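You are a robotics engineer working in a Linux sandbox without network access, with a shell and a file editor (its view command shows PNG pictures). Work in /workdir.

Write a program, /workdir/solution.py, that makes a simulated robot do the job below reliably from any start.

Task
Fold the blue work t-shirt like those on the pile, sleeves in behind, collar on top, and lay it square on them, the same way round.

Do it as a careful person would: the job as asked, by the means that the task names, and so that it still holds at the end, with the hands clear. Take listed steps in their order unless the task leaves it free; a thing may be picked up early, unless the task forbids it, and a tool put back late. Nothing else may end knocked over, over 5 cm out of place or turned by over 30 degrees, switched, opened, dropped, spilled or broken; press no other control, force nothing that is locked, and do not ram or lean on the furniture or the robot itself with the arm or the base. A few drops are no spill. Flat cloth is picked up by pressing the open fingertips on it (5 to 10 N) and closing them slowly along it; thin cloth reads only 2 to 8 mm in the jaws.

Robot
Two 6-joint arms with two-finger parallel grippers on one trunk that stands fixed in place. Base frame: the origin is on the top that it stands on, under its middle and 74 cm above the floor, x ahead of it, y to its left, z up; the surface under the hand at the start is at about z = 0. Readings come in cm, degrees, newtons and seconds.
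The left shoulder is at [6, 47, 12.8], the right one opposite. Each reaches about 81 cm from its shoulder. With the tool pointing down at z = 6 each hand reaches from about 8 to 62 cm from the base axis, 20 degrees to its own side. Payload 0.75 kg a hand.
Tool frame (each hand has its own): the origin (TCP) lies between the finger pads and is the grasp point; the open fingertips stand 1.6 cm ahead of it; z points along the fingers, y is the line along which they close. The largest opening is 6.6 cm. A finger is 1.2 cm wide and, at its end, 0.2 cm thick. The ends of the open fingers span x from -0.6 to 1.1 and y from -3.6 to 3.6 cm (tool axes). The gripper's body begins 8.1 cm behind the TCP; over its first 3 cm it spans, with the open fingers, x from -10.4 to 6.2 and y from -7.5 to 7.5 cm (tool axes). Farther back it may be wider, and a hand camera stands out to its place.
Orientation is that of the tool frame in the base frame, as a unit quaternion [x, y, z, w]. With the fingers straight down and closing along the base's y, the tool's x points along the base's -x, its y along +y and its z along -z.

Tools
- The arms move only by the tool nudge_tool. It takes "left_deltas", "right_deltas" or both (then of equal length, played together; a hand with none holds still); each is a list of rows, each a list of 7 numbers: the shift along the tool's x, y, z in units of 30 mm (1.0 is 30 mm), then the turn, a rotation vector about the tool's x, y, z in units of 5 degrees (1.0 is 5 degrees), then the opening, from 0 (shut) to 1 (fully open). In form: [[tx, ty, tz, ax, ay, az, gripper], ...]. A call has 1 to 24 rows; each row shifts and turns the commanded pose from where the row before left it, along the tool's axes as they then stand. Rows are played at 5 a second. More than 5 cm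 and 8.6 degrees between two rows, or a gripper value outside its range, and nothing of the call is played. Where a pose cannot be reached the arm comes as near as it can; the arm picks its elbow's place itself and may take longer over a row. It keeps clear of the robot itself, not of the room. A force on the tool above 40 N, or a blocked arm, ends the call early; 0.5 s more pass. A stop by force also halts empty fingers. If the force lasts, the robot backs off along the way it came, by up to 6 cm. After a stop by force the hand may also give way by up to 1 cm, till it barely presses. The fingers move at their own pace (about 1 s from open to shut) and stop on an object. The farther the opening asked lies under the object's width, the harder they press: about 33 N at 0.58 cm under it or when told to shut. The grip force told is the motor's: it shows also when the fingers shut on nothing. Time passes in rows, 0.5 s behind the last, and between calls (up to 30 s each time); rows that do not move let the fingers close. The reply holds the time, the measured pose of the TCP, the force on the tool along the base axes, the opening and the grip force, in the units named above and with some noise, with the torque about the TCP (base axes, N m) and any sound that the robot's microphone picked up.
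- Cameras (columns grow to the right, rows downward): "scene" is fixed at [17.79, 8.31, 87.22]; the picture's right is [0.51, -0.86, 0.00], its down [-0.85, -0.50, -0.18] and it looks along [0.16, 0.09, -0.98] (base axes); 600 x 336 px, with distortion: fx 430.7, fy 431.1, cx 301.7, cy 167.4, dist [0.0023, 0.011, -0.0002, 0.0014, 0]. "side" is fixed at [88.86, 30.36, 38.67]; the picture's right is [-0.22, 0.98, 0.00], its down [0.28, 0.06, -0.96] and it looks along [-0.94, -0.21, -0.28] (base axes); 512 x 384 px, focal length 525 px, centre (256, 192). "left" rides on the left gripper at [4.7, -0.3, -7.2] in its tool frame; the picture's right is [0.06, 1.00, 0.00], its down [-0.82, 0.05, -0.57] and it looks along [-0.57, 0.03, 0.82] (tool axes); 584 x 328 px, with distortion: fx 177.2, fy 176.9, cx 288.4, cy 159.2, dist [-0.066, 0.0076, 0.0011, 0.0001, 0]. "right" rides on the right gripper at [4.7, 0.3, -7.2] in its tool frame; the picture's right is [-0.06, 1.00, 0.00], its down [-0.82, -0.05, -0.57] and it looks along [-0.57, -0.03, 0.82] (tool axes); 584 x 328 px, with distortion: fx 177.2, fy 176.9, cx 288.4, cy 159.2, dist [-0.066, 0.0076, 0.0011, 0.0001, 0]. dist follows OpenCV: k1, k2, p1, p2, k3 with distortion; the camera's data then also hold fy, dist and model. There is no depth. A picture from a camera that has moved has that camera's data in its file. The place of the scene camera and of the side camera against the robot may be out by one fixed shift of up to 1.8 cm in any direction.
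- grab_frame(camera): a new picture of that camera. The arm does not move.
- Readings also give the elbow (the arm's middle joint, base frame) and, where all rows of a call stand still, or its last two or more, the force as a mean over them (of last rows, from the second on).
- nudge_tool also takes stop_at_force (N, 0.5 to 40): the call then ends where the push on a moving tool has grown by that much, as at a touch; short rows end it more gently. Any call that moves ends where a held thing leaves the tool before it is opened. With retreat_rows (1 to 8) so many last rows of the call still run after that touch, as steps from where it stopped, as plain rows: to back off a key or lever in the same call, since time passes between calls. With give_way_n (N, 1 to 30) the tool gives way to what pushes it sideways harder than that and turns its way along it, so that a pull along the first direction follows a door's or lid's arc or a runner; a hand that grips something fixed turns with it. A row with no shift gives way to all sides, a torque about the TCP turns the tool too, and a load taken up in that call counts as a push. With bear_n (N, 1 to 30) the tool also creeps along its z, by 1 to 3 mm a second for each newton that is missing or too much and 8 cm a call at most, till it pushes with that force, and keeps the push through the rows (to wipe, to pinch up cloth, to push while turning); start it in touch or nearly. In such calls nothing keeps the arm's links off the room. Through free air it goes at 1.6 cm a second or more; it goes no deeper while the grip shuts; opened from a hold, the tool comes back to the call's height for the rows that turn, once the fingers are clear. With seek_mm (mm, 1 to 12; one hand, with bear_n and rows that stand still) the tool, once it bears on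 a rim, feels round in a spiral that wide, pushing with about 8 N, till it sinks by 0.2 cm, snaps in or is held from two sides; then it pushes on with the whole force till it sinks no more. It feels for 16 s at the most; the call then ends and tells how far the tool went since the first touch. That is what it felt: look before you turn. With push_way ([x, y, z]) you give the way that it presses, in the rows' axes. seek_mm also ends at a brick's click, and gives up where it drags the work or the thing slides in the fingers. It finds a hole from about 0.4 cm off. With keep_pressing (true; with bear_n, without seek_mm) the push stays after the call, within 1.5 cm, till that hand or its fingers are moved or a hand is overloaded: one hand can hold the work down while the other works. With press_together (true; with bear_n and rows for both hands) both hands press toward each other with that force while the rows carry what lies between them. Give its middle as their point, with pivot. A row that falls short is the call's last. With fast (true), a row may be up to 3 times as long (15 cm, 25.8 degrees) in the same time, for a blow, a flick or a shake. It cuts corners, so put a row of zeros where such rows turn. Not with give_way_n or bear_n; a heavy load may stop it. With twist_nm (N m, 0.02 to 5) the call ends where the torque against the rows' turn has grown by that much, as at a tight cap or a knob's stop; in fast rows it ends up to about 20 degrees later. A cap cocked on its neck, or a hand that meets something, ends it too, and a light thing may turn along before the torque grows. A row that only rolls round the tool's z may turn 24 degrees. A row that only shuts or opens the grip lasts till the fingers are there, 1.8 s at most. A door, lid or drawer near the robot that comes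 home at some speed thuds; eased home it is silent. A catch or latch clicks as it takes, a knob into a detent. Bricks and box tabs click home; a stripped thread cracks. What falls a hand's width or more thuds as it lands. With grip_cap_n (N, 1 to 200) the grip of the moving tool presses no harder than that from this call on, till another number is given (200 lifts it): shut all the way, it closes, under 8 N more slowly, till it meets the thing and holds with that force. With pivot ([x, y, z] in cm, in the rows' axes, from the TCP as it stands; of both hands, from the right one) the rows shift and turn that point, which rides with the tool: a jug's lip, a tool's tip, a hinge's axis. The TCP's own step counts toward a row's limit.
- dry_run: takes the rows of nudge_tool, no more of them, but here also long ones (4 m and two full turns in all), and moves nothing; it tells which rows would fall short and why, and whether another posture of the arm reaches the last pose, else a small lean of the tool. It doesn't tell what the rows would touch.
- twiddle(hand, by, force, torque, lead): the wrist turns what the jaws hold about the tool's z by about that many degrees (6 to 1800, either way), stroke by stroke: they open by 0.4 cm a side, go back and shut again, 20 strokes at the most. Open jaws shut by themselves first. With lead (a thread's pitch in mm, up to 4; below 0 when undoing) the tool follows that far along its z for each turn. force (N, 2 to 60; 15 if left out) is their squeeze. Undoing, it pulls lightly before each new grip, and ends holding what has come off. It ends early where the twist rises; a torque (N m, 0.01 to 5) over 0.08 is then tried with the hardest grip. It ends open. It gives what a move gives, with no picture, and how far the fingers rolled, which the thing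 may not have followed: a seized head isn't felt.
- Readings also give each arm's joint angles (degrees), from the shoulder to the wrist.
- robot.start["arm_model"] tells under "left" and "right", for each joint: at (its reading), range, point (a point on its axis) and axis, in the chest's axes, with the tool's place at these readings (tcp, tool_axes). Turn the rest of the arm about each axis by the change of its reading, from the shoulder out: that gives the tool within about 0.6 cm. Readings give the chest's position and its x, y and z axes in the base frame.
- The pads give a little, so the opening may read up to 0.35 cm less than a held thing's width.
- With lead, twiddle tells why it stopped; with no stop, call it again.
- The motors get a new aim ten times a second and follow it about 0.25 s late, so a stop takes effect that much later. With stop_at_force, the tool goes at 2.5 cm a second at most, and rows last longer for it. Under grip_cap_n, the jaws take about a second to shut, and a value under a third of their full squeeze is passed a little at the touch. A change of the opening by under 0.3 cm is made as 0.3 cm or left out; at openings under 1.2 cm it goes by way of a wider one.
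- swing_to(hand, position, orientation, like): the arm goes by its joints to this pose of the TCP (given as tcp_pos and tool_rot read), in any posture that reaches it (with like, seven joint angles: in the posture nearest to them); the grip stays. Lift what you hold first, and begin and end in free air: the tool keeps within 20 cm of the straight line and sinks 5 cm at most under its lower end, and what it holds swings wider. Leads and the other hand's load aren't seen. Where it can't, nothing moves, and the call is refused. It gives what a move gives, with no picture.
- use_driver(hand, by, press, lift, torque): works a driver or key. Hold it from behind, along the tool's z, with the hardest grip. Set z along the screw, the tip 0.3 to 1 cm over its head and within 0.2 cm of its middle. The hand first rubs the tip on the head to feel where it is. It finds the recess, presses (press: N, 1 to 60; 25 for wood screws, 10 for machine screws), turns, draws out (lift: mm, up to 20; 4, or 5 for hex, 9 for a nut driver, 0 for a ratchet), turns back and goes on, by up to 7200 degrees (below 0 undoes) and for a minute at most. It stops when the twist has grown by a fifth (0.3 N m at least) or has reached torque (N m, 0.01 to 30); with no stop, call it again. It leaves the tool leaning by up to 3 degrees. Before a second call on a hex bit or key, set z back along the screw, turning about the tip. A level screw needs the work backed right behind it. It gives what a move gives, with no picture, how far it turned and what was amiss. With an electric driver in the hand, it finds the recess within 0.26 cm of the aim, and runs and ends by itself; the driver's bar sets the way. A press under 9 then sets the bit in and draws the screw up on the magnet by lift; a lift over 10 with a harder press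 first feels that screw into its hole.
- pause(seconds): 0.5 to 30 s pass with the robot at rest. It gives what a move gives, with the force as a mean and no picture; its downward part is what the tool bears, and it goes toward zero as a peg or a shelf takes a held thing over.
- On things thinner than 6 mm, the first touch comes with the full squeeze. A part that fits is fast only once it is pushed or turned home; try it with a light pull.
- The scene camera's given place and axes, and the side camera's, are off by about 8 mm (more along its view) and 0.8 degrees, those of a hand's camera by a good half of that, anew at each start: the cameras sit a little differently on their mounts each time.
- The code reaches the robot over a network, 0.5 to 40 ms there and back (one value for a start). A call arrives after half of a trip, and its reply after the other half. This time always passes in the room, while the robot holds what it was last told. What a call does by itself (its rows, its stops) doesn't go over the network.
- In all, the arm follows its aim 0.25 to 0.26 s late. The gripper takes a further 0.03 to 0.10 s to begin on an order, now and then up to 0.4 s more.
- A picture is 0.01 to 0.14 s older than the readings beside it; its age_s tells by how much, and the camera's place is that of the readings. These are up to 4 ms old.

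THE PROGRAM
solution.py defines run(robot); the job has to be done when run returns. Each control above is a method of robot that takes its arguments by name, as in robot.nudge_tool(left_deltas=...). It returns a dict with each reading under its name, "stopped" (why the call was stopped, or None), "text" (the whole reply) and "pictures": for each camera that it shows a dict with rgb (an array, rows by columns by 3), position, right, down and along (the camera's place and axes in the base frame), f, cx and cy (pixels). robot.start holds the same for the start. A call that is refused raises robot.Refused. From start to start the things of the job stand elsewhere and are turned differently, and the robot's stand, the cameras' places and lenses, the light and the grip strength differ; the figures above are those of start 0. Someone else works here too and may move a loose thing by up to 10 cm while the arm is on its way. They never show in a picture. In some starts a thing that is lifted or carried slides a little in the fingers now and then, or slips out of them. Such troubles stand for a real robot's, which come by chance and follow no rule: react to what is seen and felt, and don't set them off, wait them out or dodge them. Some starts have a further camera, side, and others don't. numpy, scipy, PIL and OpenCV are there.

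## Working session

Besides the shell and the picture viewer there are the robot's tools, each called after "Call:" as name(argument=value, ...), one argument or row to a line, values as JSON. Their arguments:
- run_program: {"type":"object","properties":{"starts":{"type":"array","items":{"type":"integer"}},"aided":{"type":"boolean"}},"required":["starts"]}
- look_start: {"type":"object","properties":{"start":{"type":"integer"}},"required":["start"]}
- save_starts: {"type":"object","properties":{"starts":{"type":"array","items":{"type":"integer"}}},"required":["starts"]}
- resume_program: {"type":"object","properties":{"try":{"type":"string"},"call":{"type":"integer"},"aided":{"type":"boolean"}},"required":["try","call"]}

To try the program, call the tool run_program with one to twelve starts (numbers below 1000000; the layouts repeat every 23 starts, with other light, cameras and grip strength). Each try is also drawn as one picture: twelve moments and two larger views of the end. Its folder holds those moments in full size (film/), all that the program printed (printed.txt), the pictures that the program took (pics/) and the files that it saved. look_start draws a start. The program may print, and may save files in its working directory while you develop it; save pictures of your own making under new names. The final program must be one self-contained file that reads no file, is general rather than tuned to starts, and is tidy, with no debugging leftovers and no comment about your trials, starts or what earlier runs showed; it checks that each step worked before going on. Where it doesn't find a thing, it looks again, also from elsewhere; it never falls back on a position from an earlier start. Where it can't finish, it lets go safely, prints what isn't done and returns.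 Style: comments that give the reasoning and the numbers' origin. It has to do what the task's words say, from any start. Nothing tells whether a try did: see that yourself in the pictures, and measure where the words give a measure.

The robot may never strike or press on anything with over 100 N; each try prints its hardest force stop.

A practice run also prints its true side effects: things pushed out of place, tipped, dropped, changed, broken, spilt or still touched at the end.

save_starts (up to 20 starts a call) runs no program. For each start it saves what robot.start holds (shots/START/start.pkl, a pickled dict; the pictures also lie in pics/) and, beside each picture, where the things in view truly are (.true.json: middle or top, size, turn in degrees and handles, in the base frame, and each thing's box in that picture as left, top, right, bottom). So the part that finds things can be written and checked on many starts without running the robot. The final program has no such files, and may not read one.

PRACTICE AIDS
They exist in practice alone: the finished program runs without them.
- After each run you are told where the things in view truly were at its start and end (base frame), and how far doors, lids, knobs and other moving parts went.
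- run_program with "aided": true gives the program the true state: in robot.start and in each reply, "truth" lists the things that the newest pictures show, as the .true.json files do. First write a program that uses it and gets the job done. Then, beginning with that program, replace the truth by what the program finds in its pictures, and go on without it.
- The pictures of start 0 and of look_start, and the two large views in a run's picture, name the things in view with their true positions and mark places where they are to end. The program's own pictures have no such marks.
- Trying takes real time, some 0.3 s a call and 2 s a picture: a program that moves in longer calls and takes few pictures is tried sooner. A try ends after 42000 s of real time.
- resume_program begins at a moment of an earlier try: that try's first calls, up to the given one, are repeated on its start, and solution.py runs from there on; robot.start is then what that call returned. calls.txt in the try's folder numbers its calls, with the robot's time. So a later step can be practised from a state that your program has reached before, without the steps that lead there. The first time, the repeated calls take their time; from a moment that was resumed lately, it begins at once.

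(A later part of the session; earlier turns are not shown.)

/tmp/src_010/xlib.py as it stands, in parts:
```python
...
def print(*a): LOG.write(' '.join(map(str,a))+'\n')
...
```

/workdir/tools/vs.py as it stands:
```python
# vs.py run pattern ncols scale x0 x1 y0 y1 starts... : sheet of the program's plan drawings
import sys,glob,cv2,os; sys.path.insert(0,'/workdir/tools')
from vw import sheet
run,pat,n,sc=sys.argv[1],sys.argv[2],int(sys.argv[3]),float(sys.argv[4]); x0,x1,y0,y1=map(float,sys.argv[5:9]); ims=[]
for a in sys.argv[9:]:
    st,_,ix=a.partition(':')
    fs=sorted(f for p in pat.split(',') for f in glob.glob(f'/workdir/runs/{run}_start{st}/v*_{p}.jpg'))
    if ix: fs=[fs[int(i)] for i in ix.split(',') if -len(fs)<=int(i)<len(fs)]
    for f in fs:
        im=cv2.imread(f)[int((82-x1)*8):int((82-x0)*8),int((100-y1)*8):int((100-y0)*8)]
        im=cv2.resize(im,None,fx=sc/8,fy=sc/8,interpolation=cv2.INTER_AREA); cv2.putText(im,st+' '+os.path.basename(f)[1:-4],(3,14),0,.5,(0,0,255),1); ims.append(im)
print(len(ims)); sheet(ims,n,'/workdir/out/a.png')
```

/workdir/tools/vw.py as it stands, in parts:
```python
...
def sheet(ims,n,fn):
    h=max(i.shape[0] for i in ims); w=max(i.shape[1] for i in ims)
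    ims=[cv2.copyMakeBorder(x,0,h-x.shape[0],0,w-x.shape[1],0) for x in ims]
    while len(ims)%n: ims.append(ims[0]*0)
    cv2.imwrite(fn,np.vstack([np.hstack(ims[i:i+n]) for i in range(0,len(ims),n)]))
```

```bash
cd /workdir && python3 - <<'E'
import cv2,glob,sys
sys.path.insert(0,'tools')
from vw import sheet
ims=[]
for f in sorted(glob.glob('runs/017_start5/*.jpg')+glob.glob('runs/016_start5/*done.jpg')):
    im=cv2.imread(f); print(f,im.shape); ims.append(cv2.resize(im,None,fx=.55,fy=.55,interpolation=cv2.INTER_AREA))
f=cv2.imread('runs/017_start5/film.png'); cv2.imwrite('out/b.png',f)
sheet(ims,2,'out/a.png')
E
cut -c1-220 runs/017_start5/log.txt | tail -40; ls old/src_017; grep -n "def " old/src_017/*.py | tail -30
```

```text
runs/016_start5/v08_done.jpg (864, 1600, 3)
runs/017_start5/v01_strip.jpg (864, 1600, 3)
runs/017_start5/v03_packet.jpg (864, 1600, 3)
  # truth {'centre': [29.0, -4.5, 0.7], 'own_corners': [[37.9, 31.8, 0.2], [21.5, 30.9, 0.2], [31.8, -22.6, 0.9], [33.6, -21.4, 0.3]], 'neck': [30.5, -34.6, 0.2], 'lies_open': 0.54, 'top_z': 2.9} [41.4, 54.0, 4.9] 84.0
  # table [59.5, nan, nan, nan] pile [40.6, 54.1, 85.5]
  # truth {'centre': [29.0, -4.5, 0.7], 'own_corners': [[37.9, 31.8, 0.2], [21.5, 30.9, 0.2], [31.8, -22.6, 0.9], [33.6, -21.4, 0.3]], 'neck': [30.5, -34.6, 0.2], 'lies_open': 0.54, 'top_z': 2.9} [41.4, 54.0, 4.9] 84.0
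  # 1 strip {} area 1858 dots [[17.2, -0.1], [40.3, -0.1]]
t=125.0 w=534 n=19 P[19.7, -0.1, 1.1, -90.0] t0 e[-0.3, -0.0, 0.9] F[-4.0, 10.0, 10.0] o0.77 N[37.8, -0.1, 1.1, 90.0] t1 e[1.0, -0.1, 1.1] F[13.0, 17.0, 10.0] o0.55
t=130.4 w=611 n=25 P[53.8, -9.2, 38.9, -180.0] t92 e[-0.4, -0.4, -0.4] F[-17.0, 20.0, -9.0] o0.67 N[54.0, -28.6, 39.0, 0.0] t40 e[-0.2, 0.3, 0.7] F[7.0, 4.0, 9.0] o0.34
t=131.1 w=626 n=25 P[53.8, -9.2, 38.9, -180.0] t92 e[-0.4, -0.4, -0.4] F[-16.0, 20.0, -8.0] o0.67 N[54.0, -28.6, 39.0, 0.0] t40 e[-0.2, 0.3, 0.6] F[9.0, 4.0, 10.0] o0.34
  # truth {'centre': [55.3, -19.7, 22.5], 'own_corners': [[58.7, -29.0, 9.6], [55.7, -8.7, 12.3], [57.4, -15.9, 10.0], [56.0, -28.3, 9.0]], 'neck': [50.8, -22.5, 3.2], 'lies_open': 0.09, 'top_z': 40.9} None None
  # 2 hang
t=134.7 w=707 n=15 P[15.0, -9.4, 3.0, -180.0] t4 e[0.1, 0.4, -0.2] F[-1.0, 12.0, 1.0] o0.67 N[15.0, -28.6, 3.0, 0.0] t0 e[0.5, -0.2, 0.4] F[5.0, 8.0, -0.0] o0.34
t=136.7 w=731 n=7 P[15.0, -9.4, 15.0, -180.0] t14 e[-0.0, 0.3, -2.1] F[0.0, -5.0, -5.0] o4.68 N[15.0, -28.6, 15.0, 0.0] t0 e[0.1, -0.4, -0.5] F[1.0, 0.0, -7.0] o4.66
t=138.4 w=736 n=6 P[30.0, 50.0, 40.0, -90.0] t4 e[-0.5, -0.1, 0.3] F[-5.0, 1.0, -9.0] o6.6 N[30.0, -50.0, 40.0, 90.0] t4 e[-0.4, 0.1, 0.3] F[-6.0, 1.0, -12.0] o6.6
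  # truth {'centre': [28.2, -18.6, 1.5], 'own_corners': [[42.4, -26.5, 0.2], [40.1, -6.2, 1.1], [37.7, -18.5, 2.3], [38.5, -24.8, 0.3]], 'neck': [41.7, -24.2, 0.2], 'lies_open': 0.28, 'top_z': 6.6} [41.4, 54.0, 4.9] 84.0
  # 3 packet {'pose': [12.34, -18.3, 86.42], 'left': [-13.9, -14.1, -15.9], 'right': [15.3, 18.4, 20.2], 'length': [30.9, 30.9, 30.6]} area 946 dots []
  # truth {'centre': [28.2, -18.6, 1.5], 'own_corners': [[42.4, -26.5, 0.2], [40.1, -6.2, 1.1], [37.7, -18.5, 2.3], [38.5, -24.8, 0.3]], 'neck': [41.7, -24.2, 0.2], 'lies_open': 0.28, 'top_z': 6.6} [41.4, 54.0, 4.9] 84.0
  # 4 lies
arms.py
dbg.py
job.py
motion.py
sight.py
vision.py
xb.py
xlib.py
xp.py
old/src_017/vision.py:80:    def border(s, kind, z, nudge=np.zeros(6)):
old/src_017/vision.py:86:    def settle(s, nudge):
old/src_017/vision.py:93:def mode(values, width):
old/src_017/vision.py:99:def register(views, spreads, table=None):
old/src_017/vision.py:130:        def residuals(z):
old/src_017/xb.py:4:    def resume(s, pile):
old/src_017/xb.py:10:    def rod(s, half):
old/src_017/xb.py:14:        def line(middle, z, turn):
old/src_017/xb.py:18:    def double(s, pose, goal, width=21.8):
old/src_017/xb.py:40:    def find_doubled(s, plan, guess):
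old/src_017/xb.py:50:    def fold_sides(s, plan, pose, length, goal, base):
old/src_017/xb.py:60:        def over(w, z):
old/src_017/xb.py:73:    def across(s, pose):
old/src_017/xb.py:93:def run(robot):
old/src_017/xlib.py:7:def rot(yaw,tilt,roll=0.):
old/src_017/xlib.py:9:def az(h,p):
old/src_017/xlib.py:11:def ik(h,pose):
old/src_017/xlib.py:21:def print(*a): LOG.write(' '.join(map(str,a))+'\n')
old/src_017/xlib.py:23:def lean(h,q):
old/src_017/xlib.py:30:    def __init__(s,robot,verbose=True):
old/src_017/xlib.py:36:    def sync(s,h):
old/src_017/xlib.py:44:    def play(s,paths,**kw):
old/src_017/xlib.py:64:    def go(s,*ways,step=9.,turn=18.,**kw):
old/src_017/xlib.py:83:    def grip(s,g,hands,n=1,**kw):
old/src_017/xlib.py:85:    def look(s,*cams):
old/src_017/xlib.py:94:    def pinch(s,pts,g=.55,z=0.,rolls={},deep=0.6):
old/src_017/xlib.py:97:    def drop(s,hs,g=.5,up=12):
old/src_017/xp.py:3:def scoop(a, h, edge, into, outside, gap, roll, press=.6, pin=False, shove=0.):
old/src_017/xp.py:9:    def at(tip, share, z=0.):
old/src_017/xp.py:16:def run(robot):
```

View /workdir/out/a.png

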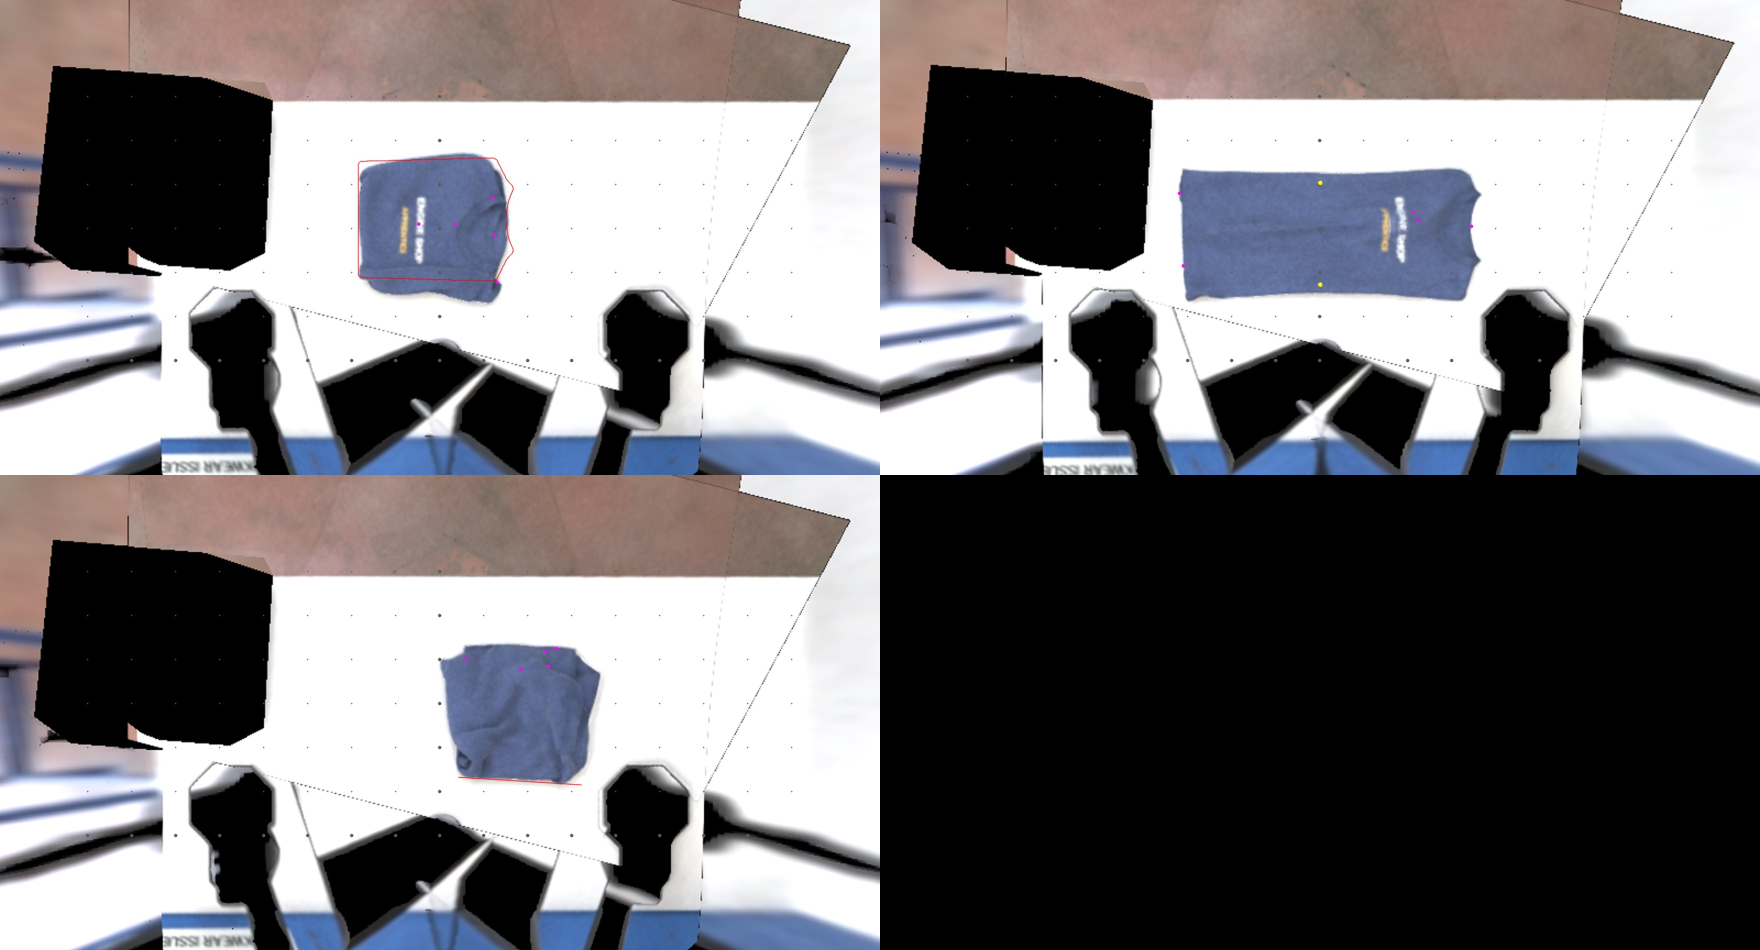

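View /workdir/out/b.png

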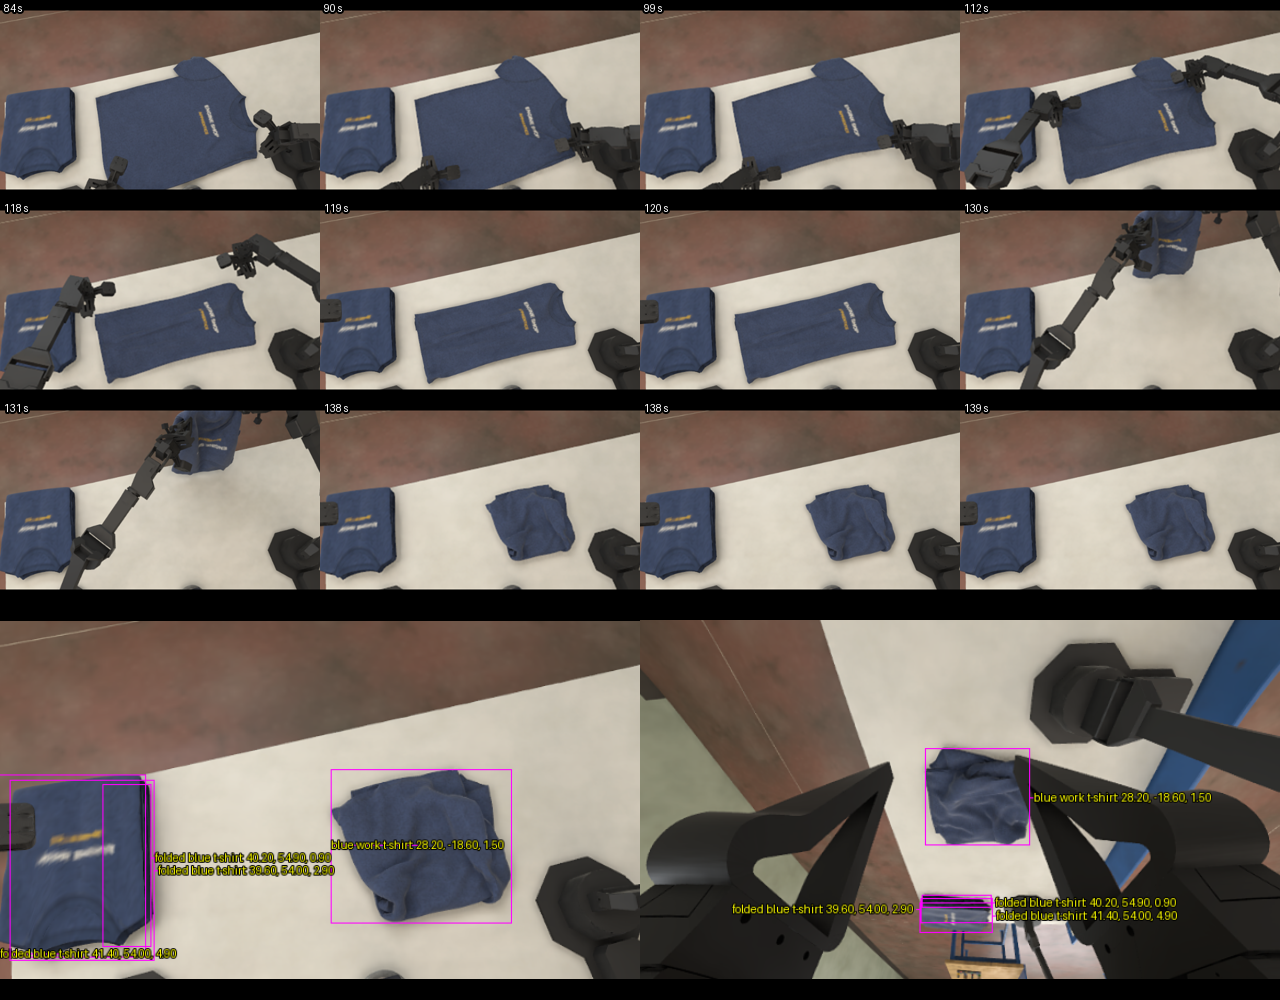

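```bash
cd /workdir && grep -n "def " old/src_017/job.py | tr '\n' ';' | cut -c1-900; echo; sed -n '/def tuck/,/^def run/p' old/src_017/job.py | cut -c1-230 | head -90; sed -n 73,100p old/src_017/xb.py | cut -c1-200
```

```text
11:def inward(plan, tip):;17:def bluntness(plan, scale=3):;20:def least(cost):;23:def tips(plan):;32:def hem_corners(plan):;39:def at_tip(plan, tip, inset):;43:def edge_at(plan, pose, side, v):;48:    def __init__(s, robot):;53:    def mirror(s):;59:    def face_pile(s):;63:    def views(s, hands=BOTH):;80:    def look(s, hands=BOTH, z=.4, hanging=False):;83:    def survey(s):;91:    def see_pile(s, guess, top=PILE_TOP):;99:    def push_pile(s, shift, turn, lengthwise):;116:    def slide_pile(s, goal, tolerance, top=PILE_TOP):;143:    def make_room(s):;149:    def middle(s, margin=0.):;152:    def pair(s, x, y, z, span):;155:    def stretch(s, x, y, z, span, step, most):;167:    def take_corner(s, views):;186:    def put_down(s, x, y):;192:    def far_edge(s):;195:    def take_tail(s):;212:    def turn_over(s, plan, pose, hem):;219:    def trail(s, span):;230:    def next_hold(s, plan, s

    def across(s, pose):
        a = s.arms
        plan = s.look(z=.7)
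        top, share = plan.fit_part((np.abs(U) < 11.5) & (V < 12), pose)
        pose[:2] = top[:2]
        v = FOLDED_LENGTH + .8
        sides = dict(zip(BOTH, (1, -1)))
        spots = {h: spot(pose, edge_at(plan, pose, side, v) - 2.2 * side, v) for h, side in sides.items()}
        note('strip', plan, dots=list(spots.values()))
        a.pinch({h: (*spots[h], pose[2] + 90 + 90 * side, 2.5) for h, side in sides.items()}, z=.1, gap=.95)
        middle = (spots[P] + spots[N]) / 2
        line, held = s.rod(np.linalg.norm(a.pose[P][:2] - a.pose[N][:2]) / 2 + .5)
        swing = [line(middle + (np.array([36, -12]) - middle) * k, 41, held + wrap(90 - held) * k) for k in (.25, .5, .75, 1)]
        a.go(line(middle, 41, held), *swing, line(np.array([54, -19]), 39, 90), {'rows': 3}, step=4.5)
        snap(s, 'hang')
        a.go(line(np.array([21, -19]), 6.5, 90), line(np.array([15, -19]), 3, 90), {'rows': 1}, step=4)
        a.release(BOTH, gap=.7)
        s.find_packet(s.look(z=1.5), np.array([30, -19]))
        snap(s, 'lies', ('side',))

def run(robot):
    job = B(robot)
    job.resume([40.6, 54.2, 85.6])
    if robot.start['time'] > 110:
        return job.across(np.array([29., -36., 180.]))
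    plan, flat, face_up, pose, hem = job.see_flat()
    if job.home[1] < 0:
        job.mirror()
```

```bash
cd /workdir && python3 tools/vs.py 023 laid,tuck 5 3.6 0 72 -52 52 24 25 27 29 103 37 107 39 40 41:0,1,2
```

```text
21
```

View /workdir/out/a.png

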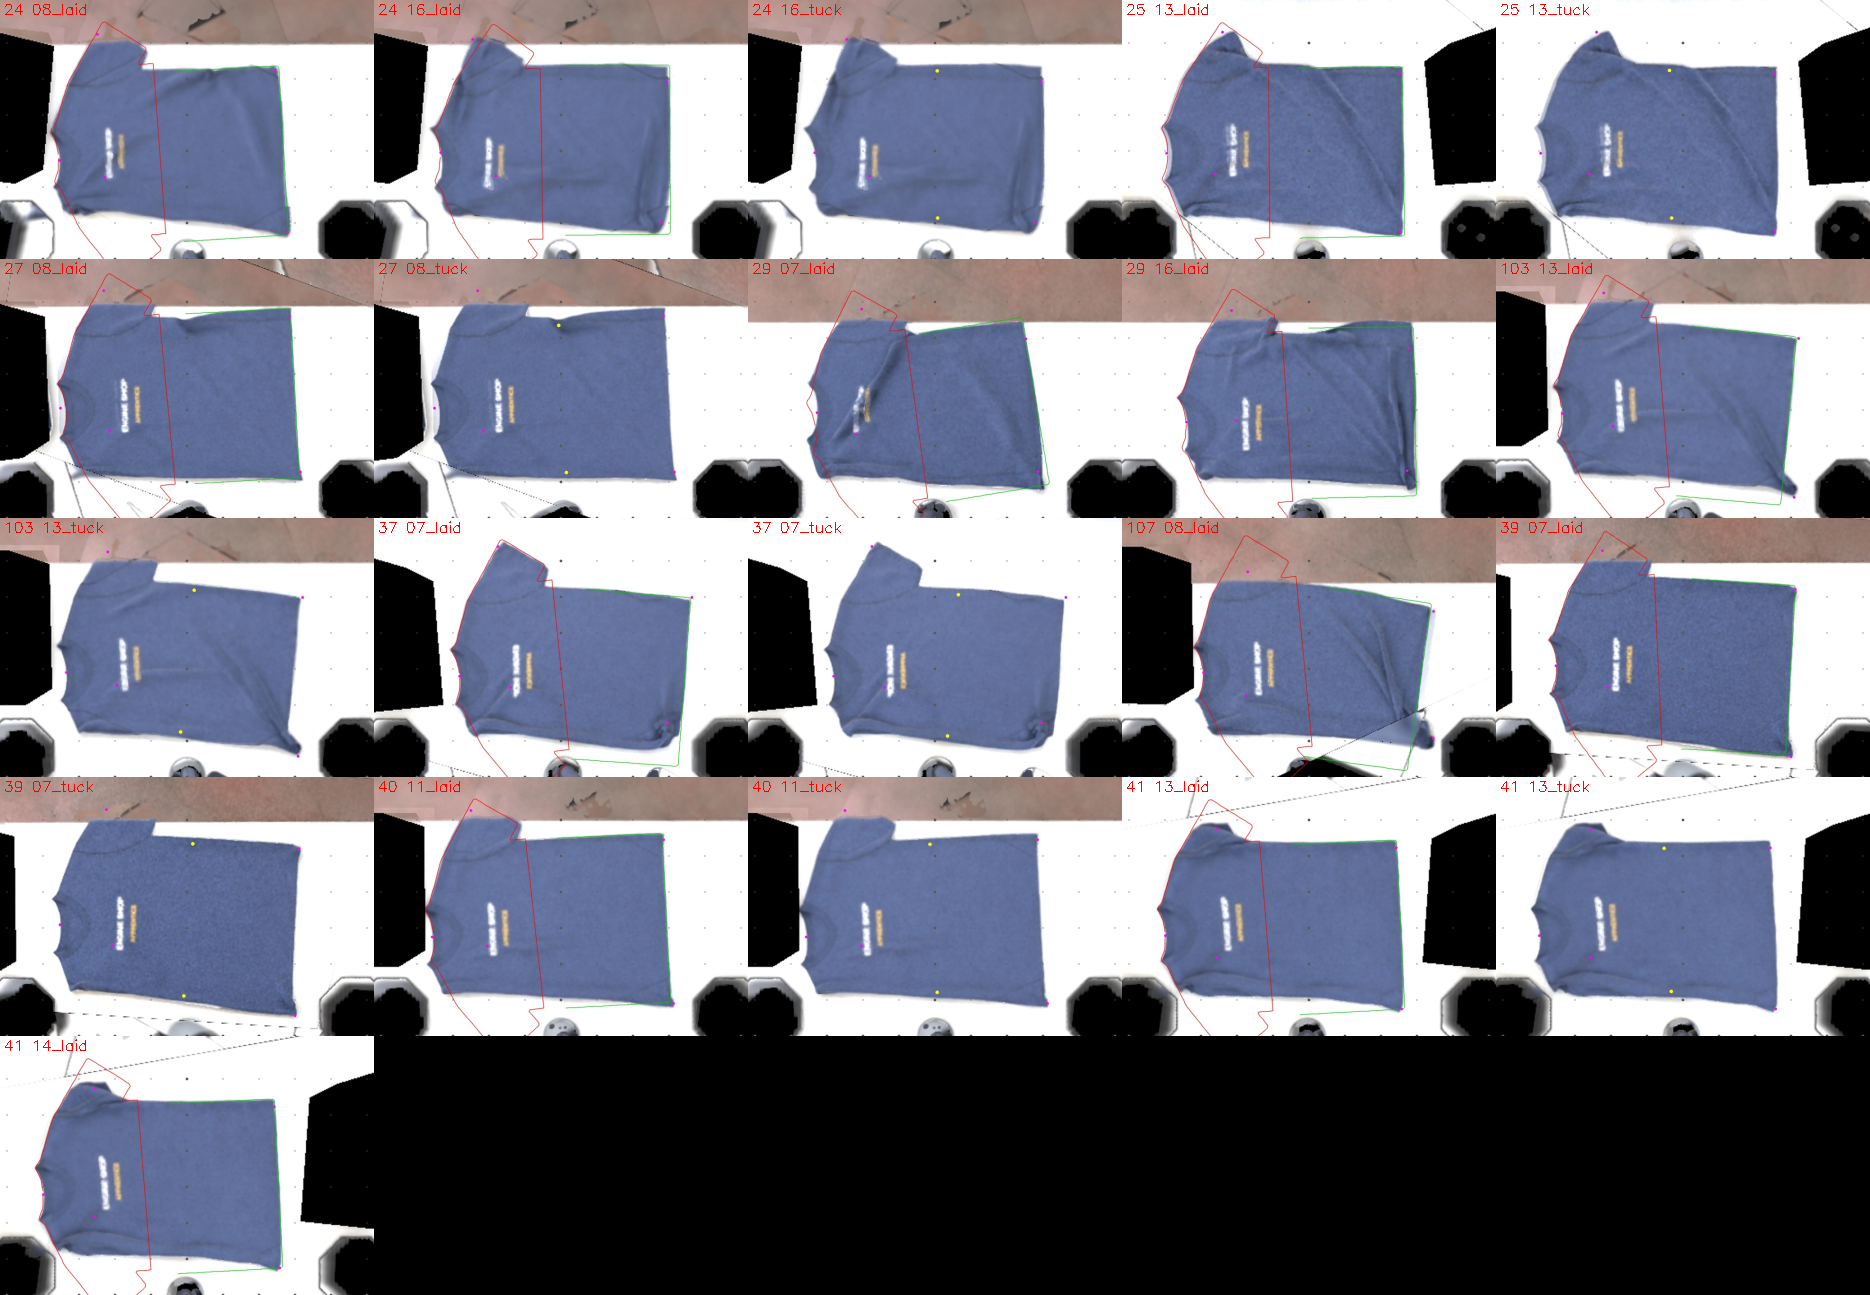

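```bash
cd /workdir && wc -l src/*.py && cat src/arms.py
```

```text
  169 src/arms.py
   44 src/dbg.py
  563 src/job.py
   82 src/shove.py
  169 src/sight.py
  146 src/vision.py
   21 src/xp.py
 1194 total
from sight import *
import time  # DBG
from dbg import *  # DBG

P, N = 'P', 'N'
BOTH = (P, N)
SIGN = {P: 1, N: -1}
SHOULDER = {h: np.array([6., 47. * SIGN[h], 12.8]) for h in BOTH}
UPPER, FORE, HAND = 30.58, 30.0, 19.97
DOWN = Rot.from_quat([0, 1, 0, 0])
OUT = 'outward'
MIRROR = np.array([1, -1, 1, -1, 1, 1, -1])
TILTS = np.arange(-30., 135., .5)

class Stopped(Exception):
    """A step has not gone as planned."""

def azimuth(hand, p):
    return angle(np.asarray(p[:2]) - SHOULDER[hand][:2])

def radius(hand, p):
    return np.linalg.norm(np.asarray(p)[..., :2] - SHOULDER[hand][:2], axis=-1)

def leant(lean):
    """The turn that swings fingers from straight down toward lean (degrees along x and y)."""
    return Rot.from_rotvec(np.asarray(lean, float) @ [[0, -1, 0], [1, 0, 0]], degrees=True)

def posture(hand, q, ease):
    """The orientation of pose q, tilted outward as far as the reach needs; None if nothing reaches."""
    out = heading(azimuth(hand, q))
    turns = leant(TILTS[:, None] * out) * (leant(q[5:]) * Rot.from_euler('z', q[3], degrees=True) * DOWN)
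    fingers = turns.apply([0, 0, 1])
    wrist = q[:3] - HAND * fingers - SHOULDER[hand]
    r, d = np.linalg.norm(wrist[:, :2], axis=1), np.linalg.norm(wrist, axis=1)
    c = np.clip(d, 5, UPPER + FORE - 1e-6)
    upper = np.arctan2(r, wrist[:, 2]) - np.arccos((UPPER**2 + c * c - FORE**2) / (2 * UPPER * c))
    fore = upper + np.pi - np.arccos((UPPER**2 + FORE**2 - c * c) / (2 * UPPER * FORE))
    ahead = (unit(wrist[:, :2]) * fingers[:, :2]).sum(1)
    aside = np.abs((unit(wrist[:, :2]) * fingers[:, 1::-1]) @ [1, -1])
    under = ahead * np.cos(fore) - fingers[:, 2] * np.sin(fore) + .5 * aside
    bend = np.degrees(np.arccos(np.clip(ahead * np.sin(fore) + fingers[:, 2] * np.cos(fore), -1, 1)))
    ok = (d < 59.6) & (under > .2) & (bend < 120) & (np.degrees(upper) < 79) & (wrist[:, :2] @ out > 5)
    if not ok.any():
        return None
    cost = np.abs(TILTS) + 3 * np.maximum(d - ease, 0)**2 + .05 * np.maximum(35 - bend, 0)**2
    return turns[int(np.argmin(np.where(ok, cost, np.inf)))]

def can_pinch(hand, p):
    return 16 < radius(hand, p[:2]) < 69.5 and np.linalg.norm(p[:2]) > 9.4 and p[0] > 5

def stance(hand, p, along, wish=0., about=0.):
    """Twist, pitch and lean that put both fingertips level on p and close them as nearly along `along` as the reach allows."""
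    a = azimuth(hand, p)
    shy = 40 * SIGN[hand] * (np.linalg.norm(p[:2]) < 16)
    for off in (shy + wrap(along - a - 90 - shy, 180)) * np.linspace(1, 0, 10):
        for pitch in np.arange(wish, 33 if off else 60):
            lean = pitch * heading(a + off)
            if np.linalg.norm(p - HAND * leant(lean).apply([0, 0, -1]) - SHOULDER[hand]) < 58.6:
                return a + off + about, pitch, lean
    raise Stopped('a spot is out of reach')

class Arms:
    """pose = x, y, z, twist, grip, lean along x, lean along y, in the mirrored frame"""
    def __init__(s, robot):
        s.robot, s.side, s.last = robot, 1, robot.start
        s.name = {P: 'left', N: 'right'}
        s.pose, s.rot = {}, {}
        for h in BOTH:
            s.sync(h)
    def swap(s):
        s.side = -s.side
        s.name, s.rot = ({P: d[N], N: d[P]} for d in (s.name, s.rot))
        s.pose = {P: s.pose[N] * MIRROR, N: s.pose[P] * MIRROR}
    def mirror(s, p):
        return np.array(p, float) * [1, s.side, 1]
    def mirror_turn(s, turn):
        return Rot.from_quat(turn.as_quat() * [s.side, 1, s.side, 1])
    def at(s, h):
        return s.mirror(s.last[s.name[h] + '_tcp_pos'])
    def opening(s, h):
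        return s.last[s.name[h] + '_opening']
    def holds(s, h):
        return s.pose[h][4] == 0 and s.opening(h) > .08
    def check(s, hands):
        if not all(s.holds(h) for h in hands):
            raise Stopped('the shirt has slipped out')
    def sync(s, h):
        s.rot[h] = Rot.from_quat(s.last[s.name[h] + '_tool_rot'])
        x, y, z, w = (s.mirror_turn(s.rot[h]) * DOWN.inv()).as_quat()
        a = azimuth(h, s.at(h))
        twist = a + wrap(2 * np.degrees(np.arctan2(z, w)) - a)
        s.pose[h] = np.r_[s.at(h), twist, min(1., s.opening(h) / 6.6) if s.opening(h) > 1.6 else 0., 0., 0.]
    def reachable(s, h, q, ease):
        q = q.copy()
        q[3] = np.clip(q[3], azimuth(h, q) - 160, azimuth(h, q) + 160)
        for _ in range(120):
            turn = posture(h, q, ease)
            if turn is not None:
                return q, s.mirror_turn(turn)
            d = q[:3] - SHOULDER[h]
            q[:3] += -.3 * unit(d) if np.linalg.norm(d) > 62 else .3 * unit(d * [1, 1, 0])
        raise Stopped('a pose is out of reach')
    def go(s, *ways, step=9., ease=56.):
        hands = [h for h in BOTH if any(h in w for w in ways)]
        cur = {h: s.pose[h].copy() for h in hands}
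        rows, poses, fast = {h: [] for h in hands}, [], False
        pos, rot = {h: s.pose[h][:3].copy() for h in hands}, {h: s.rot[h] for h in hands}
        for w in ways:
            goal = {h: cur[h].copy() for h in hands}
            for h in hands:
                for i, v in enumerate(w.get(h, ())):
                    if v is not None:
                        goal[h][i] = azimuth(h, goal[h]) if v is OUT else v
            n = w.get('rows') or int(np.ceil(max(1, *[np.linalg.norm(goal[h][:3] - cur[h][:3]) / w.get('step', step) for h in hands])))
            for k in range(1, n + 1):
                aim = {h: s.reachable(h, cur[h] + (goal[h] - cur[h]) * k / n, w.get('ease', ease)) for h in hands}
                if k == n: [log('   clipped', h, rr(goal[h][:3]), rr(aim[h][0][:3])) for h in hands if np.linalg.norm(aim[h][0][:3] - goal[h][:3]) > .5]  # DBG
                turn = {h: (rot[h].inv() * aim[h][1]).as_rotvec() for h in hands}
                parts = int(np.ceil(max(1, *[max(np.degrees(np.linalg.norm(turn[h])) / 22, np.linalg.norm(aim[h][0][:3] - pos[h]) / 14) for h in hands])))
                shift = {h: (aim[h][0][:3] - pos[h]) / parts for h in hands}
                for _ in range(parts):
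                    for h in hands:
                        rv = turn[h] / parts
                        rows[h].append([float(v) for v in (*rot[h].inv().apply(s.mirror(shift[h])) / 3, *np.degrees(rv) / 5, np.clip(aim[h][0][4], 0, 1))])
                        fast |= bool(np.linalg.norm(shift[h]) > 4.95 or np.degrees(np.linalg.norm(rv)) > 8.5)
                        pos[h], rot[h] = pos[h] + shift[h], rot[h] * Rot.from_rotvec(rv)
                    poses.append({h: (np.r_[pos[h], aim[h][0][3:]], rot[h]) for h in hands})
            cur = goal
        for i in range(0, len(poses), 24):
            try:
                s.last = s.robot.nudge_tool(**{s.name[h] + '_deltas': rows[h][i:i + 24] for h in hands}, fast=fast)
            except s.robot.Refused as refusal:
                raise Stopped(str(refusal))
            for h, (q, turn) in poses[min(i + 24, len(poses)) - 1].items():
                s.pose[h], s.rot[h] = q, turn
            log_move(s, hands, len(poses))  # DBG
            if s.last['stopped'] or 'out of reach' in s.last['text']:
                for h in hands:
                    s.sync(h)
                raise Stopped(s.last['stopped'] or 'a row fell short')
    def pinch(s, spots, gap=.9, z=0., above=10., least=.08):
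        """spots: hand -> (x, y, closing direction)"""
        for deeper in (0, .2, .35):
            def at(share, up=0.):
                way = {}
                for h, (x, y, *how) in spots.items():
                    twist, pitch, lean = stance(h, np.array([x, y, z + 1]), *how)
                    press = min(.8, radius(h, [x, y]) / 50) + deeper
                    way[h] = [x, y, z + up + heading(pitch) @ [1.8, .7] - press, twist, gap * share, *lean]
                return way
            def shut(*shares):
                return [{**at(share), 'rows': 1} for share in shares]
            try:
                s.go(at(1, 2.5 if deeper else above), at(1, 2.5), {**at(1), 'rows': 2}, *shut(*np.linspace(1, 0, 2 + round(5 * gap)), 0, 0), ease=58.8)
            except Stopped as why:
                if 'left the tool' not in str(why):
                    raise
                s.go(*shut(0, 0, 0), ease=58.8)
            spots = {h: place for h, place in spots.items() if s.opening(h) <= (least if deeper < .3 else .08)}
            if not spots:
                return
            s.release(spots, up=2)
        raise Stopped('the pinch is empty')
    def release(s, hands, gap=.45, up=12):
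        """Open, and draw back along the fingers."""
        fingers = {h: s.mirror(s.rot[h].apply([0, 0, 1])) for h in hands}
        def back(by, rise=0.):
            return {h: [*(s.pose[h][:3] - by * fingers[h] + [0, 0, rise]), None, gap] for h in hands}
        s.go({**back(.1), 'rows': 1}, {**back(.5), 'rows': 3}, back(min(up, 4)), *[back(4, up - 4)] * int(up > 4), step=4.5, ease=58.8)
```

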